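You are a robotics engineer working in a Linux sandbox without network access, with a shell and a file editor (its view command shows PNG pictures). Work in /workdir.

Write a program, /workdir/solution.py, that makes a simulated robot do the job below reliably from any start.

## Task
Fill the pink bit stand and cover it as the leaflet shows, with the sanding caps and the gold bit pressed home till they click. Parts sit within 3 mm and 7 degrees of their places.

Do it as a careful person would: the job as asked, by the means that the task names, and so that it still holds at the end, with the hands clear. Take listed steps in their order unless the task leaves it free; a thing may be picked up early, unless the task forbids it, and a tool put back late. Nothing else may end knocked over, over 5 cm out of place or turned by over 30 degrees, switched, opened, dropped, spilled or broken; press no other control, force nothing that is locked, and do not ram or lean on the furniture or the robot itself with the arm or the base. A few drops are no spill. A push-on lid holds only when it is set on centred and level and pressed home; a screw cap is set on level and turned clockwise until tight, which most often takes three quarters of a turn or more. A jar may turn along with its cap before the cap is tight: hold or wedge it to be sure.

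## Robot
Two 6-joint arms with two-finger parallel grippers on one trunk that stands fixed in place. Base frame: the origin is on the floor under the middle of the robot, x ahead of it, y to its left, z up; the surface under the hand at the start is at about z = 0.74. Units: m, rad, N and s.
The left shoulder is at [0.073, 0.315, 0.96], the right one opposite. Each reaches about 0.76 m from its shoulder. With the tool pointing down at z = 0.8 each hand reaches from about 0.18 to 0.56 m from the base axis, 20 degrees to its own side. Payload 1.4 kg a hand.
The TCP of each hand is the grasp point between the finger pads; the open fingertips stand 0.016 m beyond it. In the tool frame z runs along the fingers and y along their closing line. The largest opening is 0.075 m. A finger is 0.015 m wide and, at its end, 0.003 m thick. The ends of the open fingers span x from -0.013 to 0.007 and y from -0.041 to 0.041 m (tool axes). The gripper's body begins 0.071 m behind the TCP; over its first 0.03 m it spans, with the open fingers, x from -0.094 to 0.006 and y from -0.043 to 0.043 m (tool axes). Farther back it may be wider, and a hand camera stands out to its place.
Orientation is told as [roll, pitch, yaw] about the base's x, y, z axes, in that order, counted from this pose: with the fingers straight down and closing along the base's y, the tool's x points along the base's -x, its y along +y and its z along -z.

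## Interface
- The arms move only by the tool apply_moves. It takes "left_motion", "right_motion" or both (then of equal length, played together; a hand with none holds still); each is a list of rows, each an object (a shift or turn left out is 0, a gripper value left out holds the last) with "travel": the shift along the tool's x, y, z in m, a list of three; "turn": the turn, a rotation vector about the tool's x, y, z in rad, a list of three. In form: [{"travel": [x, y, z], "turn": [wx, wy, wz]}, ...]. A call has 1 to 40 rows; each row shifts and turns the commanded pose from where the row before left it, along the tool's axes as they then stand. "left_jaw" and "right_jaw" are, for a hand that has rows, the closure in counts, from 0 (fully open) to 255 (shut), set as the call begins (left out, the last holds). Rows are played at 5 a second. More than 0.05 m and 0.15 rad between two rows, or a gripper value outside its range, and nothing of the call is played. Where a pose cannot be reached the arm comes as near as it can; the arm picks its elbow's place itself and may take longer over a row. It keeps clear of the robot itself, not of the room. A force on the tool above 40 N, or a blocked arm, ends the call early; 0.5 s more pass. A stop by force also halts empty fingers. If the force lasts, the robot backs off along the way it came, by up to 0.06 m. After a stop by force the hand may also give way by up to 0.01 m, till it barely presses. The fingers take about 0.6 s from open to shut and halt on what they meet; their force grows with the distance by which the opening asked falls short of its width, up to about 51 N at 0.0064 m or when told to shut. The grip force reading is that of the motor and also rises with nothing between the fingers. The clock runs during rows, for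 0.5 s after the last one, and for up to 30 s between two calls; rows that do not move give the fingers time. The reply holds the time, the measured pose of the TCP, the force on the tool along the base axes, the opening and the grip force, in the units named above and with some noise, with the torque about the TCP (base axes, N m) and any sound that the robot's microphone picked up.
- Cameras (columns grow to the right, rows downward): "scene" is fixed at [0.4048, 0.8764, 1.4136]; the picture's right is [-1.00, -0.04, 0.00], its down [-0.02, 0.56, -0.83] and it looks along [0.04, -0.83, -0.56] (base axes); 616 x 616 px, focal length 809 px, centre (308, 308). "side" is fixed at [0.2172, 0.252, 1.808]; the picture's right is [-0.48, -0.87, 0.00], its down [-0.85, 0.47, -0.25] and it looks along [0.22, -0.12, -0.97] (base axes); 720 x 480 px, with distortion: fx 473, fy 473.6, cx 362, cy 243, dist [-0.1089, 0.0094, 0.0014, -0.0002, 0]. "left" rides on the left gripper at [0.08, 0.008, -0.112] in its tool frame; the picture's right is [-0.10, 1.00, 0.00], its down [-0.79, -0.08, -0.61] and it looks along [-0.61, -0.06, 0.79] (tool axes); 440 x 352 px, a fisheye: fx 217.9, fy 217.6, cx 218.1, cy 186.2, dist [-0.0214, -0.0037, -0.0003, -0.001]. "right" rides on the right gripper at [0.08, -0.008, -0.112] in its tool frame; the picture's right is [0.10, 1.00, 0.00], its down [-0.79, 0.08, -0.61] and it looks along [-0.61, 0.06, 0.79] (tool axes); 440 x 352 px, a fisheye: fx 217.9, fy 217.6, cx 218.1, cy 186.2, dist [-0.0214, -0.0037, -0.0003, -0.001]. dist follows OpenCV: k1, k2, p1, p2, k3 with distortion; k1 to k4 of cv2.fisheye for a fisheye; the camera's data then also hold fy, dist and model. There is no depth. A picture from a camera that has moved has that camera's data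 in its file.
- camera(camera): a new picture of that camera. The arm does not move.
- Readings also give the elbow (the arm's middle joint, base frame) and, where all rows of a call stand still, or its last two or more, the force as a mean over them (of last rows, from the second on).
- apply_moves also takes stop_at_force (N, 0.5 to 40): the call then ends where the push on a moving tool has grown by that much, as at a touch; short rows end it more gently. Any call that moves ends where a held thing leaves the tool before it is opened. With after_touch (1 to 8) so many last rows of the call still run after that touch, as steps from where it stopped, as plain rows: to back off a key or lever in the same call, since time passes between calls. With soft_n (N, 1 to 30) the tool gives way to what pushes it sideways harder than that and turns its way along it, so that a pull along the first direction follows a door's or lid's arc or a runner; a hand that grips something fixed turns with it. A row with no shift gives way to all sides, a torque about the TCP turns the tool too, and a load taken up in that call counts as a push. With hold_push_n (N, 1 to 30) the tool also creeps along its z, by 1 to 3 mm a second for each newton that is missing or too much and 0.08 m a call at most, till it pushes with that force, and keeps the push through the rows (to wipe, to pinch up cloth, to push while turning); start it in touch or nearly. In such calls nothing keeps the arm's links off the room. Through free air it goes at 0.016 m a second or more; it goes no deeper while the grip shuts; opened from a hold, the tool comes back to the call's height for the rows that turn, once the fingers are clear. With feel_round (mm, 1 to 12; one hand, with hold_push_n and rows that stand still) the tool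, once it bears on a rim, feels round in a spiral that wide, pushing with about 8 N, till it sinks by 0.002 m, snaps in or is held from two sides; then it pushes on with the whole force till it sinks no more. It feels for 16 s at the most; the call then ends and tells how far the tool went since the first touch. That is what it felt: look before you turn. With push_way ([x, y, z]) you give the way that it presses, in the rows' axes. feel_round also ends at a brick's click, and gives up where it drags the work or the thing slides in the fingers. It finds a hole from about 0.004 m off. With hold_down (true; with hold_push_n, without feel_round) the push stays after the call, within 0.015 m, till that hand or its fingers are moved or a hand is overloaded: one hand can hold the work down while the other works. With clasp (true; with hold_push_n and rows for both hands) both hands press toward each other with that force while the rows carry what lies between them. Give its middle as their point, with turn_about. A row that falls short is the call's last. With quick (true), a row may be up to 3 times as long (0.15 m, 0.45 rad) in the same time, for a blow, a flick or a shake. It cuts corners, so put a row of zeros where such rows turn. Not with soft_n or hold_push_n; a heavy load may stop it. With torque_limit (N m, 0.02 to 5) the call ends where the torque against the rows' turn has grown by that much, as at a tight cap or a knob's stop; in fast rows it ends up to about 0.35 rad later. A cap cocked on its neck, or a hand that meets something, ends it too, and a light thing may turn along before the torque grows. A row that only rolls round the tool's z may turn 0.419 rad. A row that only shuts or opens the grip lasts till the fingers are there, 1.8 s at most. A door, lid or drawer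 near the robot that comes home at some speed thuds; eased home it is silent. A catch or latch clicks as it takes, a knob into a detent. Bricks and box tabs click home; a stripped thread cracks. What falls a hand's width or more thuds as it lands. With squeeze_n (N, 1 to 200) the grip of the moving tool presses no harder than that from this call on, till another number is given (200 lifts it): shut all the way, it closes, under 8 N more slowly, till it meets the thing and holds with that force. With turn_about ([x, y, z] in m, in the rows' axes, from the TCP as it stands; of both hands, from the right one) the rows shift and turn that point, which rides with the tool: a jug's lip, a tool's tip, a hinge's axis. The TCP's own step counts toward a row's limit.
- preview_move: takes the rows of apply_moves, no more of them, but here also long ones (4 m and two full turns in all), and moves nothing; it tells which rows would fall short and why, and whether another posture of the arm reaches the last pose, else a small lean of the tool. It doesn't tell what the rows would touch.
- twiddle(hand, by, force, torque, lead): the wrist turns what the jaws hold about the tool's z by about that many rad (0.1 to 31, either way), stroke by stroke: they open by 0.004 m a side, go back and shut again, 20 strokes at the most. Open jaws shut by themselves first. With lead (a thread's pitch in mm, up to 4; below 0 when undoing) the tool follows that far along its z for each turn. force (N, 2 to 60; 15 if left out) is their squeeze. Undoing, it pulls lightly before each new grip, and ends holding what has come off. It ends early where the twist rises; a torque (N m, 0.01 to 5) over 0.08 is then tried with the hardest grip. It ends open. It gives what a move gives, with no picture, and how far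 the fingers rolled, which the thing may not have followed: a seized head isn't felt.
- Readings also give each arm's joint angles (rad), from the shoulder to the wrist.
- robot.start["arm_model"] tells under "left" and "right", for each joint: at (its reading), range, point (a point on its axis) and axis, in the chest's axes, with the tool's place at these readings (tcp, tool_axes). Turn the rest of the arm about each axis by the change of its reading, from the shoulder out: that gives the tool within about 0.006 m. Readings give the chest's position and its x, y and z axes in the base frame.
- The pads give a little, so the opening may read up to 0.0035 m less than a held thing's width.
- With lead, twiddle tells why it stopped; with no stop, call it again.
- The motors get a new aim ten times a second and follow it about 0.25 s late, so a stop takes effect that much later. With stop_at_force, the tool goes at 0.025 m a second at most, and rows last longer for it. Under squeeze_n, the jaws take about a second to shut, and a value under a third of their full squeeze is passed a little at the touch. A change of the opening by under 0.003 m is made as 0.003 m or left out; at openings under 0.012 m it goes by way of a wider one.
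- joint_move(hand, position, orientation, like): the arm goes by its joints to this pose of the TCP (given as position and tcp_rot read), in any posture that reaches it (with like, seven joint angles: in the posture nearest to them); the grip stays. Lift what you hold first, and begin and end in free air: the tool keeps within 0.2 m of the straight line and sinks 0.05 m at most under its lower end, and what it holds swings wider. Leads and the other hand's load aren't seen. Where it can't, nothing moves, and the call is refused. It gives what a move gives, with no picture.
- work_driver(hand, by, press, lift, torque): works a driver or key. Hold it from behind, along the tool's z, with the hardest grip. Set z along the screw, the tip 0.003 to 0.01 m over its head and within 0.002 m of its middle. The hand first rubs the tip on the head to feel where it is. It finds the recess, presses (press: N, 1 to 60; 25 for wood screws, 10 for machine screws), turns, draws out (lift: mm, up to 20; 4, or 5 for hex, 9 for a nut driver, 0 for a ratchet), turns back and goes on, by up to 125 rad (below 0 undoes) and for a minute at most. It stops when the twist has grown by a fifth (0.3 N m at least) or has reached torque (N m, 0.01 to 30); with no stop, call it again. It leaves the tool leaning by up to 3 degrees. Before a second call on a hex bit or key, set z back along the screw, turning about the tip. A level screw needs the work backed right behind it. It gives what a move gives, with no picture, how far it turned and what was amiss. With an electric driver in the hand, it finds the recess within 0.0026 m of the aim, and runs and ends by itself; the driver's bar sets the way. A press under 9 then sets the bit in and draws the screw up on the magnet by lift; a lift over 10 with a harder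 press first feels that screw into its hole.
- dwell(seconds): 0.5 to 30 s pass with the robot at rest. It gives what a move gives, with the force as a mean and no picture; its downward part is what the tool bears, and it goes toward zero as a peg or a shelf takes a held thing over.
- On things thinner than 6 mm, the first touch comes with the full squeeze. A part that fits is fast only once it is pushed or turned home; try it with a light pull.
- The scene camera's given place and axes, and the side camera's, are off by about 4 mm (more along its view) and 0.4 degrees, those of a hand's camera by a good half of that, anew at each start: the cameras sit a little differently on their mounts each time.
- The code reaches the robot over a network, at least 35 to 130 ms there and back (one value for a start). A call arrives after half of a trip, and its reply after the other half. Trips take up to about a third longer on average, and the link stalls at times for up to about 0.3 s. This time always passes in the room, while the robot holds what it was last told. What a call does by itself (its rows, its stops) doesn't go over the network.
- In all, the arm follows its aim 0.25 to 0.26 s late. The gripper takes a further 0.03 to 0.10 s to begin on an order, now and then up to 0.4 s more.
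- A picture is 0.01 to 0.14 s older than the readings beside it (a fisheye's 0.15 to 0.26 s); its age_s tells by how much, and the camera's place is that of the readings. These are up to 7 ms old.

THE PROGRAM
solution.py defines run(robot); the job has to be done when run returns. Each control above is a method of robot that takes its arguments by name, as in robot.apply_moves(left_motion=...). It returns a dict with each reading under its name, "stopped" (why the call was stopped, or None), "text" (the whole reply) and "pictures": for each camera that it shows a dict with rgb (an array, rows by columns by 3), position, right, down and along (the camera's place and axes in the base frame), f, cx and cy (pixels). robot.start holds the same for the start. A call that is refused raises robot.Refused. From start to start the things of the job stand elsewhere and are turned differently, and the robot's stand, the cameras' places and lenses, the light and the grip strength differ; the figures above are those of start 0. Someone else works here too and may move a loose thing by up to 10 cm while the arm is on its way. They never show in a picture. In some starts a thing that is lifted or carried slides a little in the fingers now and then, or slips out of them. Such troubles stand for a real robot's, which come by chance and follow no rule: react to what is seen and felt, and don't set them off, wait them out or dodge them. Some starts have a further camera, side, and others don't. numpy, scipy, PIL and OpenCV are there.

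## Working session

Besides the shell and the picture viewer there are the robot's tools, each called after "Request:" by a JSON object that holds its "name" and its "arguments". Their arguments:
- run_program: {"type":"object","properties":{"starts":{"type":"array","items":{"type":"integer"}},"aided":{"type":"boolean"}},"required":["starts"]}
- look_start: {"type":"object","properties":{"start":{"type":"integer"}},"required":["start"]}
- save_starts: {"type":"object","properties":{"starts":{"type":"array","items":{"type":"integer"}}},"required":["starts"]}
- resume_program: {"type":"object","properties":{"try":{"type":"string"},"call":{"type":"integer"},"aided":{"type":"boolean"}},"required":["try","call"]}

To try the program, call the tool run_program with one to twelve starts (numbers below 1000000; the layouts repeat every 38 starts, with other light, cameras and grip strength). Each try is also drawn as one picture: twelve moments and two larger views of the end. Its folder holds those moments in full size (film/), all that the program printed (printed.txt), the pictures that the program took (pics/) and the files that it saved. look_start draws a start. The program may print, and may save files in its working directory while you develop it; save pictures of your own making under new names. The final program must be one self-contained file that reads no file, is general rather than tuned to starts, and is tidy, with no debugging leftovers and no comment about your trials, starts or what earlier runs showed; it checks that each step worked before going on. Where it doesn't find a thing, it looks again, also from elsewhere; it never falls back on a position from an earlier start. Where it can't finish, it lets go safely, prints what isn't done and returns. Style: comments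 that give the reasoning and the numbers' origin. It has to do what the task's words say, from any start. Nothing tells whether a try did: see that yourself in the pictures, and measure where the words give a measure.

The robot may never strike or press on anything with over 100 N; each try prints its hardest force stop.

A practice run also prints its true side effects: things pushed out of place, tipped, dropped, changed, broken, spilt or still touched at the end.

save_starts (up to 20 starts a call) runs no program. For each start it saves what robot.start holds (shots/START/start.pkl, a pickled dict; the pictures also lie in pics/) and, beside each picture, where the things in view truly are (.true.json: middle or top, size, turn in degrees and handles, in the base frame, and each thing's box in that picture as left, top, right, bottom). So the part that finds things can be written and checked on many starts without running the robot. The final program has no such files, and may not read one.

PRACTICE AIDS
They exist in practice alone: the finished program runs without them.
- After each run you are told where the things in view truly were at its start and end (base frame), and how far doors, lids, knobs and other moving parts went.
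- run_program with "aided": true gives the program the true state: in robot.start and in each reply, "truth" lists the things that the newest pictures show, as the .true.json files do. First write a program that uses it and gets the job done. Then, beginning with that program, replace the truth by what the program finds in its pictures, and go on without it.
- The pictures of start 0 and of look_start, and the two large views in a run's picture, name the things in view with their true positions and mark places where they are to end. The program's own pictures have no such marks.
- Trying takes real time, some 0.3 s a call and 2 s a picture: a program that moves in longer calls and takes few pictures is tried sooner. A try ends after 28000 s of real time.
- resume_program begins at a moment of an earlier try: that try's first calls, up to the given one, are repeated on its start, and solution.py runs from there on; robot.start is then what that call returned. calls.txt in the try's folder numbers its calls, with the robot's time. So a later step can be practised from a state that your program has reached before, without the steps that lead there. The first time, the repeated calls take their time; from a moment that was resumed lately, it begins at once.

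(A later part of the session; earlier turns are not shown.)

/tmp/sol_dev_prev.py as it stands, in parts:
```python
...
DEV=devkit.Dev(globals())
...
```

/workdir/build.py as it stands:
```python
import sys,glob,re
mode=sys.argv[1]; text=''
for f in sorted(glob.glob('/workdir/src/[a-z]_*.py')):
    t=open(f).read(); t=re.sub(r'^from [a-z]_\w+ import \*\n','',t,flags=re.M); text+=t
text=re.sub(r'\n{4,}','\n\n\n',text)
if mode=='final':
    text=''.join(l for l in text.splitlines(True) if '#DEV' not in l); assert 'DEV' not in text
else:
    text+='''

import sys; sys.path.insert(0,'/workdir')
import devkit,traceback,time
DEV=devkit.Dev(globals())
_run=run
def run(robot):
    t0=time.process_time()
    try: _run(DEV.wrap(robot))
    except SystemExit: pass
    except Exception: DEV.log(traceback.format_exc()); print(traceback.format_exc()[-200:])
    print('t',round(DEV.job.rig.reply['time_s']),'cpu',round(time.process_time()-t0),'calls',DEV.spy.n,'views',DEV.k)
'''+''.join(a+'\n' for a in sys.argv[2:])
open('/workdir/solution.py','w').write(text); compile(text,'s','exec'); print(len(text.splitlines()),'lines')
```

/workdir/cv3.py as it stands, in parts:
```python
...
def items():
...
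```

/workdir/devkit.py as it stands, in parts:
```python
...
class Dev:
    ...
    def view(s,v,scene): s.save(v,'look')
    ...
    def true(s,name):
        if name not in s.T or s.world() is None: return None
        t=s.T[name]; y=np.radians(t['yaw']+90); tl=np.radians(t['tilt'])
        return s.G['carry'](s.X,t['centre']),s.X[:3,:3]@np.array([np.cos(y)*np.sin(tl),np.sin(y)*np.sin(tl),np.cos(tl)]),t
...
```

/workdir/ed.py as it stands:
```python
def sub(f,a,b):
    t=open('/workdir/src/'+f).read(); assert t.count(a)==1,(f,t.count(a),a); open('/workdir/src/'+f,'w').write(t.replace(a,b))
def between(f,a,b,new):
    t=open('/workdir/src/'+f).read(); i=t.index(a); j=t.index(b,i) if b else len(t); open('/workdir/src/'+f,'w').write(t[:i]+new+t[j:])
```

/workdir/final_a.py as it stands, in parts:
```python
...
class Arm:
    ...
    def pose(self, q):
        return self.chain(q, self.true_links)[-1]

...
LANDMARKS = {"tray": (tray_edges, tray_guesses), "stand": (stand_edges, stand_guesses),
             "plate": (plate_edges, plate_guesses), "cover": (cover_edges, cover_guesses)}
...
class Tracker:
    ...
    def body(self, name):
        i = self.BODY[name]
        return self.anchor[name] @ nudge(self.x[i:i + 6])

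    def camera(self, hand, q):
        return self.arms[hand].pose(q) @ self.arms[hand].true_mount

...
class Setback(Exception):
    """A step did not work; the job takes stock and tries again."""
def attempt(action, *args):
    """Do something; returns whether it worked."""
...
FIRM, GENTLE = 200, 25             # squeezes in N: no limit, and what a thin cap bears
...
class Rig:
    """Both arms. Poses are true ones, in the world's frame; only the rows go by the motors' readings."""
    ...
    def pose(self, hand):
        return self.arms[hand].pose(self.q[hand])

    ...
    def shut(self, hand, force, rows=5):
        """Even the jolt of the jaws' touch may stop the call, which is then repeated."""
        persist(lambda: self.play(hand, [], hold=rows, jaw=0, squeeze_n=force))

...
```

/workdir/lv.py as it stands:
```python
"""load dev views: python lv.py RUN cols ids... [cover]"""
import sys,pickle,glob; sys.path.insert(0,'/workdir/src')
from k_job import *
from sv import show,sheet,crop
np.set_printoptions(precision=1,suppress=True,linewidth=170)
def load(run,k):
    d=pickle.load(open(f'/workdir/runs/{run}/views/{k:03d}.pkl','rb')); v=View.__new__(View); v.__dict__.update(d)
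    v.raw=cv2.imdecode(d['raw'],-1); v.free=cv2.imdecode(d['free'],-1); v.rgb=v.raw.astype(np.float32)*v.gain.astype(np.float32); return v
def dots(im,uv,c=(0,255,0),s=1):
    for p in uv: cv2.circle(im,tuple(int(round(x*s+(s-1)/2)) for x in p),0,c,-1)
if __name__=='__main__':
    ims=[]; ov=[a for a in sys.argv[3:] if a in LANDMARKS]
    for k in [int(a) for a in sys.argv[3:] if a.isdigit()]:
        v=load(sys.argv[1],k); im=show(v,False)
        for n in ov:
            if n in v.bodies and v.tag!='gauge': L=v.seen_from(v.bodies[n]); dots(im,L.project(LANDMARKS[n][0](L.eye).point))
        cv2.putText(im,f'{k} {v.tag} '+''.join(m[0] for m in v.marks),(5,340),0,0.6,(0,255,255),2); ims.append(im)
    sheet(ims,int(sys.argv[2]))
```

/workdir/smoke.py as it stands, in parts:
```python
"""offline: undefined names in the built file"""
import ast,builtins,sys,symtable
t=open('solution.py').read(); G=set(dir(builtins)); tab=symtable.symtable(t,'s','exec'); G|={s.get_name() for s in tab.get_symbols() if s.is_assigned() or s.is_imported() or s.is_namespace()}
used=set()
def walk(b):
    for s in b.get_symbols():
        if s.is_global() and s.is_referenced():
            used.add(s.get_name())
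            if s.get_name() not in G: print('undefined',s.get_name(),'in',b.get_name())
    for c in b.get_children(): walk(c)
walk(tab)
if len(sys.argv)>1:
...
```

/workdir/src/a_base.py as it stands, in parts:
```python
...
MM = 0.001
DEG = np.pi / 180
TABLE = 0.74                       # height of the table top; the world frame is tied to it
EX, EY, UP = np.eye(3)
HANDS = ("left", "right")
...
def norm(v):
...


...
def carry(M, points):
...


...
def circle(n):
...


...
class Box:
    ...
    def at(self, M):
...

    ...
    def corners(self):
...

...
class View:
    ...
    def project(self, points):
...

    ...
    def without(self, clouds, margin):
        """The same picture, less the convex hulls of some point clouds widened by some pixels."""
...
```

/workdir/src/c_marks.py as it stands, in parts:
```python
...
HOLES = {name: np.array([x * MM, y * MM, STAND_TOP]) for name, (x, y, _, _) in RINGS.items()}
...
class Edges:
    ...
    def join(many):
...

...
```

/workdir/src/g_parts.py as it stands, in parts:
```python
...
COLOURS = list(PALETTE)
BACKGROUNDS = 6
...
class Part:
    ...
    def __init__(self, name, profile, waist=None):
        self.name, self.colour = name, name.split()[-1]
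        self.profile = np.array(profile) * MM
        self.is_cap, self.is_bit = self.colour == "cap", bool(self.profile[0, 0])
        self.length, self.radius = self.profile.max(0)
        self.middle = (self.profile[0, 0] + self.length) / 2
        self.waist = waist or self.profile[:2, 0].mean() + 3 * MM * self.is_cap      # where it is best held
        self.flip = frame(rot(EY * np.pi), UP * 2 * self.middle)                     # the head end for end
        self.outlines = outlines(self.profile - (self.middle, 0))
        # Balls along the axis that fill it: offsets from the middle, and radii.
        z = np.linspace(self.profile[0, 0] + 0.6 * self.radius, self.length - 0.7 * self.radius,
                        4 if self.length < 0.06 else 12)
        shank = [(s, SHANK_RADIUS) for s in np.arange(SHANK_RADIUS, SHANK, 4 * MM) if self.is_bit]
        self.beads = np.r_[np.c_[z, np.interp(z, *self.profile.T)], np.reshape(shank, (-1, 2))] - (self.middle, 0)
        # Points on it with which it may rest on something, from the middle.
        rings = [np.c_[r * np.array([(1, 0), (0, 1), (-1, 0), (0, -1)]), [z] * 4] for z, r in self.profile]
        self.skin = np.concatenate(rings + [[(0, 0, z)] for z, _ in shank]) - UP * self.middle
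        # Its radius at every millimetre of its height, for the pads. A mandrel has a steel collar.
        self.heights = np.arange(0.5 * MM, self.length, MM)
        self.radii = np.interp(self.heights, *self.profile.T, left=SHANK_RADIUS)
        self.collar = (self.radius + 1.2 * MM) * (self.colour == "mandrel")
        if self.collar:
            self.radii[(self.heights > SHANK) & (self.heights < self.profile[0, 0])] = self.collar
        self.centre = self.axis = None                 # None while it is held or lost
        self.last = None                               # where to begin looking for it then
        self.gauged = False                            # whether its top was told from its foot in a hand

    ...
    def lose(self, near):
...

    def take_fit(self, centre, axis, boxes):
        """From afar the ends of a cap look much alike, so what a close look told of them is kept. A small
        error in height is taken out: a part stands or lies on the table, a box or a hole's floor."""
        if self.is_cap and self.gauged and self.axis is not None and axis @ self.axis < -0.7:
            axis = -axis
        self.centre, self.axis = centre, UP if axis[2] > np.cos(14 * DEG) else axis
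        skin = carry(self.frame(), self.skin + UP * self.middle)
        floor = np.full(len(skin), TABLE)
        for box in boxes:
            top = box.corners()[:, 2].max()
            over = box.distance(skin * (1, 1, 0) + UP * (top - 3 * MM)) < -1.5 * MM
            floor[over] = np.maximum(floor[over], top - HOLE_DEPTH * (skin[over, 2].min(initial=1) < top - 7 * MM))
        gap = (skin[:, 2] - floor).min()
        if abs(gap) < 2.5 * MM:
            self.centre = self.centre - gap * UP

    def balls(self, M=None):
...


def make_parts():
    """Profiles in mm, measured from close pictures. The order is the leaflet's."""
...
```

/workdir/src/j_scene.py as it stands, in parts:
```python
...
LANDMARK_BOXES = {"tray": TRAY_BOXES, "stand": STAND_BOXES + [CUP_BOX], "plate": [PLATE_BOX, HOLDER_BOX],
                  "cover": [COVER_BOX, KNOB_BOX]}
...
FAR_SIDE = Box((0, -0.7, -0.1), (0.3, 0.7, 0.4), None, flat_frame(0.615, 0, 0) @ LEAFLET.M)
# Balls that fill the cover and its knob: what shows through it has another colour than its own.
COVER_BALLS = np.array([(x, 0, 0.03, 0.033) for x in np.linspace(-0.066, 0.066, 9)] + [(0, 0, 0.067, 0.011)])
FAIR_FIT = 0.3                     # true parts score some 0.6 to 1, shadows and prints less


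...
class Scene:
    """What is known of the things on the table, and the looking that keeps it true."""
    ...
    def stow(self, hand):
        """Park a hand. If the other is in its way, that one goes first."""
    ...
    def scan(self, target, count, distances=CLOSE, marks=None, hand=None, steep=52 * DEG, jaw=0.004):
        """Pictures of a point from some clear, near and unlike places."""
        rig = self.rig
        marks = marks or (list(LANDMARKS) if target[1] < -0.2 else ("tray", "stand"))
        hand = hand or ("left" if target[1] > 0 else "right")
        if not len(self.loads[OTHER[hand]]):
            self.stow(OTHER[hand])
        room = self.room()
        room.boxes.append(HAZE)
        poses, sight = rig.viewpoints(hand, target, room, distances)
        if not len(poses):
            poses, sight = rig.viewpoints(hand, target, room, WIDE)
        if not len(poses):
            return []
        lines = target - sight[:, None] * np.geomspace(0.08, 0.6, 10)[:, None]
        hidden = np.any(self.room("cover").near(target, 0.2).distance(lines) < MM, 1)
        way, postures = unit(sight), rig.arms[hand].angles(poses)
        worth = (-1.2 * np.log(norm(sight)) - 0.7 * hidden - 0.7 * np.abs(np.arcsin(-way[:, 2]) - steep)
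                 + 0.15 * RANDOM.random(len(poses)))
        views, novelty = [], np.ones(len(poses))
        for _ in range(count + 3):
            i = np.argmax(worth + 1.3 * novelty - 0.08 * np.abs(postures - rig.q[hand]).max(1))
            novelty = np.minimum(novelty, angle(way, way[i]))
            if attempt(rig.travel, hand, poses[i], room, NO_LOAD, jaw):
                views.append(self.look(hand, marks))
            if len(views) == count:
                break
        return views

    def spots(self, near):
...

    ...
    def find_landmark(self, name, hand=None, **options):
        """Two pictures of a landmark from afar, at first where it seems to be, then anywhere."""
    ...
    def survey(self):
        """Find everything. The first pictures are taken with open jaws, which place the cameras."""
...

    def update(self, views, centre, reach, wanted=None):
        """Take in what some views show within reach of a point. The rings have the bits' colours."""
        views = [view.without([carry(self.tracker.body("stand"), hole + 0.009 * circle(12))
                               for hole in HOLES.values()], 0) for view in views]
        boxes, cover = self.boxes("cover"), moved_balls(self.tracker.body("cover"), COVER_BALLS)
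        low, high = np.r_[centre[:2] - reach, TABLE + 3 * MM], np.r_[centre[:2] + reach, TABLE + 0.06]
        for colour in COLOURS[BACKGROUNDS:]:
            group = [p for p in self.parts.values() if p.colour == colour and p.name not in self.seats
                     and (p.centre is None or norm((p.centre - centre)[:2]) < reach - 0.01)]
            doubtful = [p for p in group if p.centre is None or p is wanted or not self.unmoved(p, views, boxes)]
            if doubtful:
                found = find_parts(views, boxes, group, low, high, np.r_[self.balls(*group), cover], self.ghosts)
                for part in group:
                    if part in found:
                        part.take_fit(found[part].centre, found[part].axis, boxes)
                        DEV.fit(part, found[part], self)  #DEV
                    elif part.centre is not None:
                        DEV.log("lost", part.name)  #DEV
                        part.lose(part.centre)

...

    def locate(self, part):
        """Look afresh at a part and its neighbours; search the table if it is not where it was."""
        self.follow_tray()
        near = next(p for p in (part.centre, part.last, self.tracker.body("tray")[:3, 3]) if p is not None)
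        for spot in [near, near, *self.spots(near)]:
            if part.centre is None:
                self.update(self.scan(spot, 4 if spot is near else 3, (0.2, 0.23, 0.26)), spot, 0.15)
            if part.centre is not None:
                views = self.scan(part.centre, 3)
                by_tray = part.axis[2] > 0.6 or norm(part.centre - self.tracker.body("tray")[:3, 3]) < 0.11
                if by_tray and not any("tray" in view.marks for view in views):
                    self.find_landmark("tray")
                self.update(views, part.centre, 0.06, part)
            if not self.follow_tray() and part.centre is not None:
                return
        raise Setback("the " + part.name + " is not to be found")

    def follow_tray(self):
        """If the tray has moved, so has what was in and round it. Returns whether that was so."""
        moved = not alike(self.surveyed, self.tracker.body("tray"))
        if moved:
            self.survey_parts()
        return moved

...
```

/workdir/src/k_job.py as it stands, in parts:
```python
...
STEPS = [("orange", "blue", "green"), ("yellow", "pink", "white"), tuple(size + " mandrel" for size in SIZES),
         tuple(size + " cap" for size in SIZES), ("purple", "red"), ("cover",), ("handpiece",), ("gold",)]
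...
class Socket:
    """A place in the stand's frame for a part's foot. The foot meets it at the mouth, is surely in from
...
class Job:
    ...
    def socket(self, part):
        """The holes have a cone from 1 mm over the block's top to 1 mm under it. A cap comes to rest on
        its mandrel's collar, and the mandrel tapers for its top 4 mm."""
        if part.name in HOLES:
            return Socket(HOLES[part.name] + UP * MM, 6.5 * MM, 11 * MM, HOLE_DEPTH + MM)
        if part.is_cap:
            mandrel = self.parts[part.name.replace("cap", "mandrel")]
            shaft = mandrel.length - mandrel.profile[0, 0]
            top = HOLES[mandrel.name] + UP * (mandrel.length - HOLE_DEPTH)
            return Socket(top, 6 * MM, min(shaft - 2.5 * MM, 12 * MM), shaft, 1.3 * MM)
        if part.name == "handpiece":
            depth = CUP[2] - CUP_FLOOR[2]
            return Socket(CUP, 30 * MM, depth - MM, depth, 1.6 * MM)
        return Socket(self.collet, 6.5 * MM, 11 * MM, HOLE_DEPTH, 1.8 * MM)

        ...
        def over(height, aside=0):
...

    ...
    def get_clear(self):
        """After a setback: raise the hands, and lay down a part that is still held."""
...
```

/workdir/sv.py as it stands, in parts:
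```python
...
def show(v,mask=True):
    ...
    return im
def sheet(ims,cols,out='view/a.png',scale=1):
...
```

```bash
cd /workdir; cp -r src src_048; cat > /tmp/e3.py <<'EOF'
from ed import *
sub('k_job.py','''        """The holes have a cone from 1 mm over the block's top to 1 mm under it. A cap comes to rest on
        its mandrel's collar, and the mandrel tapers for its top 4 mm."""''','''        """The holes have a cone from 1 mm over the block's top to 1 mm under it. A cap comes to rest on
        its mandrel's collar, and the mandrel tapers for its top 4 mm. The collet holds on to a shank that
        is some 4 mm in, so drawing that back would lift the handpiece; on its rim none seems 2 mm deep."""''')
sub('k_job.py','Socket(self.collet, 6.5 * MM,','Socket(self.collet, 2.5 * MM,')
sub('j_scene.py','''# Balls that fill the cover and its knob: what shows through it has another colour than its own.
COVER_BALLS = np.array([(x, 0, 0.03, 0.033) for x in np.linspace(-0.066, 0.066, 9)] + [(0, 0, 0.067, 0.011)])
FAIR_FIT = 0.3                     # true parts score some 0.6 to 1, shadows and prints less
''','''FAIR_FIT, GOOD_FIT = 0.3, 0.45     # true parts mostly score 0.55 to 1, shadows and prints under 0.45
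''')
sub('j_scene.py','''        marks = marks or (list(LANDMARKS) if target[1] < -0.2 else ("tray", "stand"))
''','''        marks = marks or [name for name in self.tracker.anchor
                          if name in ("tray", "stand") or norm(self.tracker.body(name)[:3, 3] - target) < 0.2]
''')
between('j_scene.py','    def update(self, views','        for colour in COLOURS[BACKGROUNDS:]','''    def update(self, views, centre, reach, wanted=None, passed=()):
        """Take in what some views show within reach of a point, but for places already passed over. The
        rings have the bits' colours, the cover's frame has a brush's, and it tints what is behind it."""
        misleading = [carry(self.tracker.body("stand"), hole + 0.009 * circle(12)) for hole in HOLES.values()]
        cover = [box.at(self.tracker.body("cover")).corners() for box in LANDMARK_BOXES["cover"]]
        views = [view.without(misleading, 0).without(cover, 5) for view in views]
        boxes, passed = self.boxes(), np.reshape([(*place, 8 * MM) for place in passed], (-1, 4))
        low, high = np.r_[centre[:2] - reach, TABLE + 3 * MM], np.r_[centre[:2] + reach, TABLE + 0.06]
''')
sub('j_scene.py','np.r_[self.balls(*group), cover], self.ghosts)','np.r_[self.balls(*group), passed], self.ghosts)')
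sub('j_scene.py','part.take_fit(found[part].centre, found[part].axis, boxes)','part.take_fit(found[part], boxes)')
sub('g_parts.py','''    def take_fit(self, centre, axis, boxes):''','''    def take_fit(self, fit, boxes):''')
sub('g_parts.py','''        if self.is_cap and self.gauged and self.axis is not None and axis @ self.axis < -0.7:
            axis = -axis
        self.centre, self.axis = centre, UP if axis[2] > np.cos(14 * DEG) else axis
''','''        turned = self.is_cap and self.gauged and self.axis is not None and fit.axis @ self.axis < -0.7
        axis = -fit.axis if turned else fit.axis
        self.centre, self.axis, self.merit = fit.centre, UP if axis[2] > np.cos(14 * DEG) else axis, fit.merit
''')
sub('g_parts.py','''        self.gauged = False ''','''        self.merit = 0                                 # how well it fitted the pictures
        self.gauged = False ''')
between('j_scene.py','    def locate(self, part):','    def follow_tray','''    def inspect(self, part):
        """Look closely at a part and its neighbours, and from more sides if it fits poorly."""
        views = []
        for _ in range(2):
            views += self.scan(part.centre, 3)
            by_tray = part.axis[2] > 0.6 or norm(part.centre - self.tracker.body("tray")[:3, 3]) < 0.11
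            if by_tray and not any("tray" in view.marks for view in views):
                self.find_landmark("tray")
            self.update(views, part.centre, 0.06, part)
            if part.centre is None or part.merit > GOOD_FIT:
                return

    def locate(self, part):
        """Look afresh at a part; search the table if it is not where it was. A poor likeness may be a
        shadow, so it serves only if the search finds no better."""
        self.follow_tray()
        near = next(p for p in (part.centre, part.last, self.tracker.body("tray")[:3, 3]) if p is not None)
        poor = []
        for spot in [near, near, *self.spots(near)]:
            if part.centre is None:
                views = self.scan(spot, 4 if spot is near else 3, (0.2, 0.23, 0.26))
                self.update(views, spot, 0.15, passed=[centre for _, centre, _ in poor])
            if part.centre is not None:
                self.inspect(part)
            if not self.follow_tray() and part.centre is not None:
                if part.merit > GOOD_FIT:
                    return
                poor.append((part.merit, part.centre, part.axis))
                DEV.log("poor", part.name, part.merit)  #DEV
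                part.lose(near)
        if not poor:
            raise Setback("the " + part.name + " is not to be found")
        part.merit, part.centre, part.axis = max(poor, key=lambda likeness: likeness[0])

''')
EOF
cat ed.py; PYTHONPATH=/workdir python /tmp/e3.py; grep -n 'boxes("cover")\|take_fit' src/*.py; sed -n '/def update/,/def unmoved/p' src/j_scene.py
```

```text
def sub(f,a,b):
    t=open('/workdir/src/'+f).read(); assert t.count(a)==1,(f,t.count(a),a); open('/workdir/src/'+f,'w').write(t.replace(a,b))
def between(f,a,b,new):
    t=open('/workdir/src/'+f).read(); i=t.index(a); j=t.index(b,i) if b else len(t); open('/workdir/src/'+f,'w').write(t[:i]+new+t[j:])
src/g_parts.py:108:    def take_fit(self, fit, boxes):
src/j_scene.py:268:                        part.take_fit(found[part], boxes)
src/j_scene.py:336:        patches = Patches([view], part.centre, part.colour, self.boxes("cover"), NO_LOAD)
src/j_scene.py:354:        centre, boxes = carry(goal, UP * part.middle), self.boxes("cover")
    def update(self, views, centre, reach, wanted=None, passed=()):
        """Take in what some views show within reach of a point, but for places already passed over. The
        rings have the bits' colours, the cover's frame has a brush's, and it tints what is behind it."""
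        misleading = [carry(self.tracker.body("stand"), hole + 0.009 * circle(12)) for hole in HOLES.values()]
        cover = [box.at(self.tracker.body("cover")).corners() for box in LANDMARK_BOXES["cover"]]
        views = [view.without(misleading, 0).without(cover, 5) for view in views]
        boxes, passed = self.boxes(), np.reshape([(*place, 8 * MM) for place in passed], (-1, 4))
        low, high = np.r_[centre[:2] - reach, TABLE + 3 * MM], np.r_[centre[:2] + reach, TABLE + 0.06]
        for colour in COLOURS[BACKGROUNDS:]:
            group = [p for p in self.parts.values() if p.colour == colour and p.name not in self.seats
                     and (p.centre is None or norm((p.centre - centre)[:2]) < reach - 0.01)]
            doubtful = [p for p in group if p.centre is None or p is wanted or not self.unmoved(p, views, boxes)]
            if doubtful:
                found = find_parts(views, boxes, group, low, high, np.r_[self.balls(*group), passed], self.ghosts)
                for part in group:
                    if part in found:
                        part.take_fit(found[part], boxes)
                        DEV.fit(part, found[part], self)  #DEV
                    elif part.centre is not None:
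                        DEV.log("lost", part.name)  #DEV
                        part.lose(part.centre)

    def unmoved(self, part, views, boxes):
```

```bash
cd /workdir; cat > t_upd.py <<'EOF'
"""offline update: t_upd.py RUN part x,y reach ids.."""
from lv import *
import j_scene
class T:
    def __init__(s,b): s.anchor=b
    def body(s,n): return s.anchor[n]
class D:
    def log(s,*a): print(*a)
    def fit(s,p,f,sc): print('fit',p.name,round(f.merit,2),p.centre*1000,p.axis)
j_scene.DEV=D()
def scene_of(v,but):
    S=Scene.__new__(Scene); S.tracker=T(v.bodies); S.parts=make_parts(); S.ghosts=[]; S.seats={n:None for n in S.parts if n!=but}
    for n,(c,a) in v.parts.items():
        if n!=but: S.parts[n].centre,S.parts[n].axis=c,a
    return S
if __name__=='__main__':
    run,name=sys.argv[1:3]; c=np.array([*eval(sys.argv[3]),0.75]); V=[load(run,int(k)) for k in sys.argv[5:]]
    S=scene_of(V[-1],name); S.update(V,c,float(sys.argv[4])); print('->',S.parts[name].centre)
EOF
export OMP_NUM_THREADS=1
python t_upd.py 048_start1150 purple 0.45,-0.18 0.15 243 244 245 246; python t_upd.py 048_start1150 purple 0.45,-0.2 0.06 247 248 249; python t_upd.py 048_start1150 purple 0.46,-0.2 0.15 253 254 255 256;  python t_upd.py 048_start1150 purple 0.46,-0.2 0.15 290 291 292 293; python t_upd.py 048_start1150 purple 0.46,-0.2 0.06 294 295 296; python t_upd.py 048_start1150 purple 0.45,-0.33 0.06 282 283 284; python t_upd.py 048_start1150 purple 0.5,0.0 0.15 236 237 238 239 240 241 242
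cat > exp_h.py <<'EOF'
# dev experiment: only the handpiece; it is let fall on its way, then looked at
STEPS[:]=[("handpiece",)]
_follow=Rig.follow
_rng=np.random.default_rng(DEV.start)
_state={'armed':False,'left':1}
def follow(self,hand,path,pace=0.04,**o):
    job=DEV.job
    if _state['armed'] and _state['left'] and job.part is not None and job.part.name=='handpiece':
        _state['left']-=1; k=max(int(len(path)*_rng.uniform(0.1,0.9)),2)
        _follow(self,hand,path[:k],pace,hold=0)
        DEV.log('LET FALL',k,len(path),self.pose(hand)[:3,3]*1000)
        try: _follow(self,hand,path[k-1:k+3],pace,jaw=0.026,hold=3)
        except Setback: pass
        self.shut(hand,FIRM); raise Setback('let fall')
    _follow(self,hand,path,pace,**o)
Rig.follow=follow
_over=Job.over_goal
def over_goal(self):
    _state['armed']=True; _over(self)
Job.over_goal=over_goal
EOF
cat > exp_h2.py <<'EOF'
def work(self):
    self.scene.survey(); attempt(self.install,self.parts['handpiece']); self.get_clear(); sc=self.scene
    near=self.parts['handpiece'].last; DEV.log('LAST',near*1000)
    for h in HANDS: sc.stow(h)
    sc.scan(near,4,(0.2,0.23,0.26)); self.rig.robot.camera(camera='scene'); t=DEV.true('handpiece'); DEV.log('TRUE',t[0]*1000,t[1],t[2])
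    sc.scan(t[0],4,(0.18,0.2,0.23))
Job.work=work
EOF
python build.py dev "$(cat exp_h.py exp_h2.py)"; python smoke.py
```

```text
fit purple 0.35 [ 439.5 -176.8  769.6] [-0.5  0.7  0.5]
-> [ 0.4 -0.2  0.8]
fit purple 0.43 [ 448.4 -228.4  759.2] [ 0.3 -1.  -0. ]
-> [ 0.4 -0.2  0.8]
-> None
fit purple 0.52 [ 459.5 -245.9  758.9] [-0.1  1.  -0. ]
-> [ 0.5 -0.2  0.8]
-> None
fit purple 0.45 [ 448.4 -274.6  769.5] [ 0.2  1.  -0. ]
-> [ 0.4 -0.3  0.8]
fit purple 0.32 [545.5  19.6 746. ] [-0.5 -0.8 -0. ]
-> [0.5 0.  0.7]
3036 lines
```

```bash
cd /workdir; cat > /tmp/v1.py <<'EOF'
from lv import *
ims=[]
for k in (247,248,249,290,291,292,282,283,284):
    v=load('048_start1150',k); im=show(v,False); M=v.bodies['cover']
    w=v.without([b.at(M).corners() for b in LANDMARK_BOXES['cover']],5)
    c,_=cv2.findContours((v.free-w.free).astype(np.uint8),0,1); cv2.drawContours(im,c,-1,(0,255,0),1)
    p=np.array([0.4484,-0.2284,0.7592] if k<250 else [0.4595,-0.2459,0.7589] if k>289 else [0.4484,-0.2746,0.7695]); cv2.circle(im,tuple(int(x) for x in v.project(p)),6,(0,0,255),1)
    cv2.putText(im,f'{k} '+''.join(m[0] for m in v.marks),(5,340),0,0.6,(0,255,255),2); ims.append(im)
sheet(ims,3)
EOF
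PYTHONPATH=/workdir OMP_NUM_THREADS=1 python /tmp/v1.py
```

```text
Traceback (most recent call last):
  File "/tmp/v1.py", line 1, in <module>
    from lv import *
  File "/workdir/lv.py", line 3, in <module>
    from k_job import *
  File "/workdir/src/k_job.py", line 1, in <module>
    from j_scene import *
  File "/workdir/src/j_scene.py", line 1, in <module>
    from i_gauge import *
  File "/workdir/src/i_gauge.py", line 1, in <module>
    from h_plan import *
  File "/workdir/src/h_plan.py", line 1, in <module>
    from g_parts import *
  File "/workdir/src/g_parts.py", line 1, in <module>
    from f_rig import *
  File "/workdir/src/f_rig.py", line 1, in <module>
    from e_room import *
  File "/workdir/src/e_room.py", line 1, in <module>
    from d_track import *
  File "/workdir/src/d_track.py", line 1, in <module>
    from c_marks import *
  File "/workdir/src/c_marks.py", line 1, in <module>
    from b_arm import *
  File "/workdir/src/b_arm.py", line 1, in <module>
    from a_base import *
  File "/workdir/src/a_base.py", line 12, in <module>
    import cv2
ModuleNotFoundError: No module named 'cv2'
```

View /workdir/view/a.png

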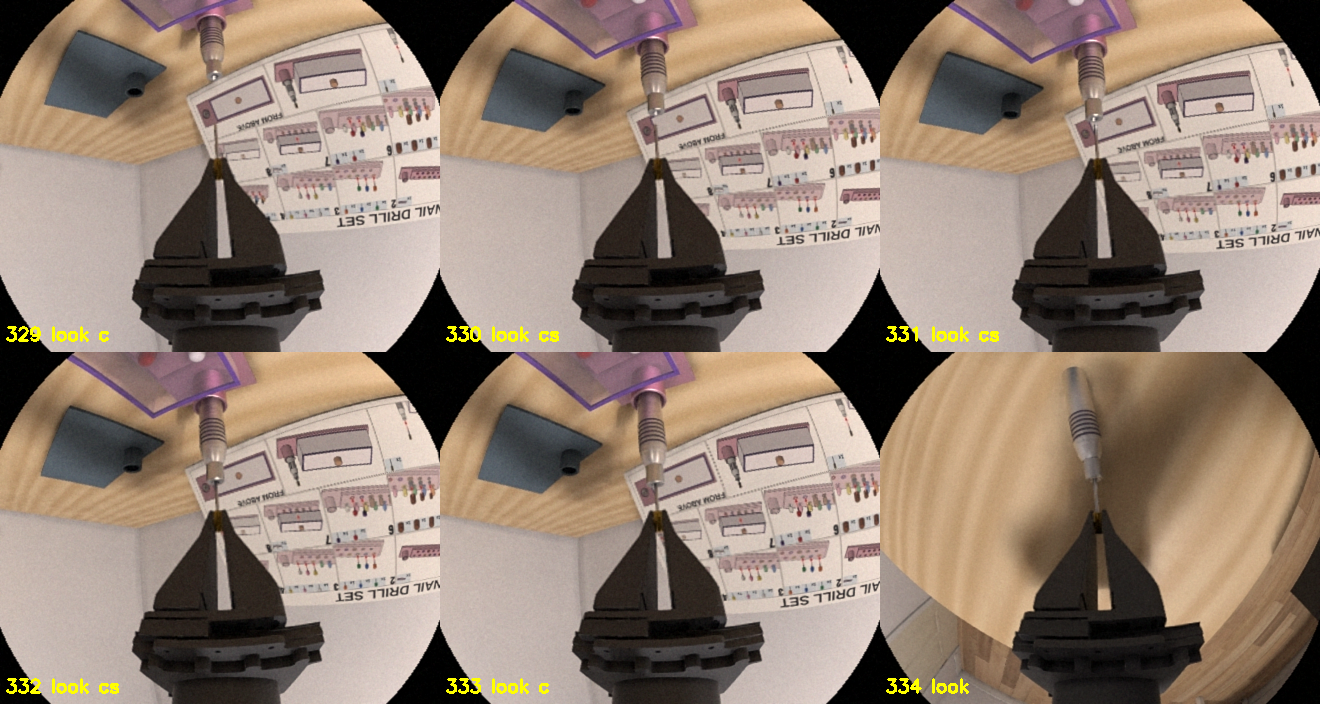

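```bash
cd /workdir && ls && wc -l src/* && cat /tmp/v1.py; cat t_upd.py
```

```text
__pycache__
big1.py
big2.py
big3.py
big4.py
body1.py
body2.py
body3.py
brief.sh
build.py
cache_fit1.pkl
cache_fit10.pkl
cache_fit14.pkl
cache_fit18.pkl
cache_fit2.pkl
cache_fit23.pkl
cache_fit25.pkl
cache_fit3.pkl
cache_fit31.pkl
cache_fit37.pkl
cache_fit4.pkl
cache_fit5.pkl
cache_fit6.pkl
cache_fit8.pkl
cache_pk1.pkl
cache_pk2.pkl
cache_pk3.pkl
cache_pk4.pkl
cal1.py
cal10.py
cal2.py
cal3.py
cal4.py
cal5.py
cal6.py
cal7.py
cal8.py
cal9.py
cal_0.pkl
cal_38.pkl
cal_76.pkl
cal_all.pkl
cal_arm.pkl
cal_f.pkl
col1.py
coll_list.pkl
coll_list.py
colors0.py
common.py
cov1.py
cov2.py
crop.py
cv1.py
cv2m.py
cv3.py
cv4.py
cv5.py
d3.sh
det1.py
det2.py
det3.py
dev.py
dev2.py
devkit.py
devrig.py
dv.py
dv2.py
dv3.py
ed.py
exp_a.py
exp_b.py
exp_c.py
exp_common.py
exp_d.py
exp_e.py
exp_f.py
exp_g.py
exp_h.py
exp_h2.py
feas.py
final_a.py
fing.py
fing2.py
fing3.py
fing4.py
ga1.py
ga2.py
ga3.py
ga4.py
ga5.py
ga6.py
ga7.py
geo1.py
geo2.py
gv.py
gv2.py
h_plan_grid.bak
hard1.py
ho1.py
hp1.py
hp2.py
hp3.py
kin.py
lf1.py
lv.py
mont.py
mos.py
mos2.py
o1.txt
o2.txt
off.py
ov1.py
own_left.pkl
own_right.pkl
pics
pin1.py
pin2.py
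plan1.py
plan2.py
prev.pkl
prof.py
rd1.py
reach1.py
reach2.py
rep1.py
rep2.py
rp.py
runs
se1.pkl
se1.py
se2.py
se3.pkl
se3.py
se4.py
shots
show.sh
smoke.py
solution.py
src
src_046
src_048
start0
stat1.py
stat2.py
stuck1.py
sv.py
t_det.py
t_g2.py
t_ga.py
t_laid.py
t_merit.py
t_phys.py
t_pin.py
t_pin2.py
t_plan.py
t_seed.py
t_sight.py
t_sight2.py
t_tray.py
t_tray2.py
t_tray3.py
t_ud.py
t_upd.py
t_way.py
tscene.py
view
views_left.pkl
zoom.py
      0 src/__pycache__
    264 src/a_base.py
    162 src/b_arm.py
    314 src/c_marks.py
    185 src/d_track.py
    104 src/e_room.py
    258 src/f_rig.py
    343 src/g_parts.py
    247 src/h_plan.py
    135 src/i_gauge.py
    360 src/j_scene.py
    635 src/k_job.py
   3007 total
"""offline update: t_upd.py RUN part x,y reach ids.."""
from lv import *
import j_scene
class T:
    def __init__(s,b): s.anchor=b
    def body(s,n): return s.anchor[n]
class D:
    def log(s,*a): print(*a)
    def fit(s,p,f,sc): print('fit',p.name,round(f.merit,2),p.centre*1000,p.axis)
j_scene.DEV=D()
def scene_of(v,but):
    S=Scene.__new__(Scene); S.tracker=T(v.bodies); S.parts=make_parts(); S.ghosts=[]; S.seats={n:None for n in S.parts if n!=but}
    for n,(c,a) in v.parts.items():
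        if n!=but: S.parts[n].centre,S.parts[n].axis=c,a
    return S
if __name__=='__main__':
    run,name=sys.argv[1:3]; c=np.array([*eval(sys.argv[3]),0.75]); V=[load(run,int(k)) for k in sys.argv[5:]]
    S=scene_of(V[-1],name); S.update(V,c,float(sys.argv[4])); print('->',S.parts[name].centre)wc: src/__pycache__: Is a directory
```

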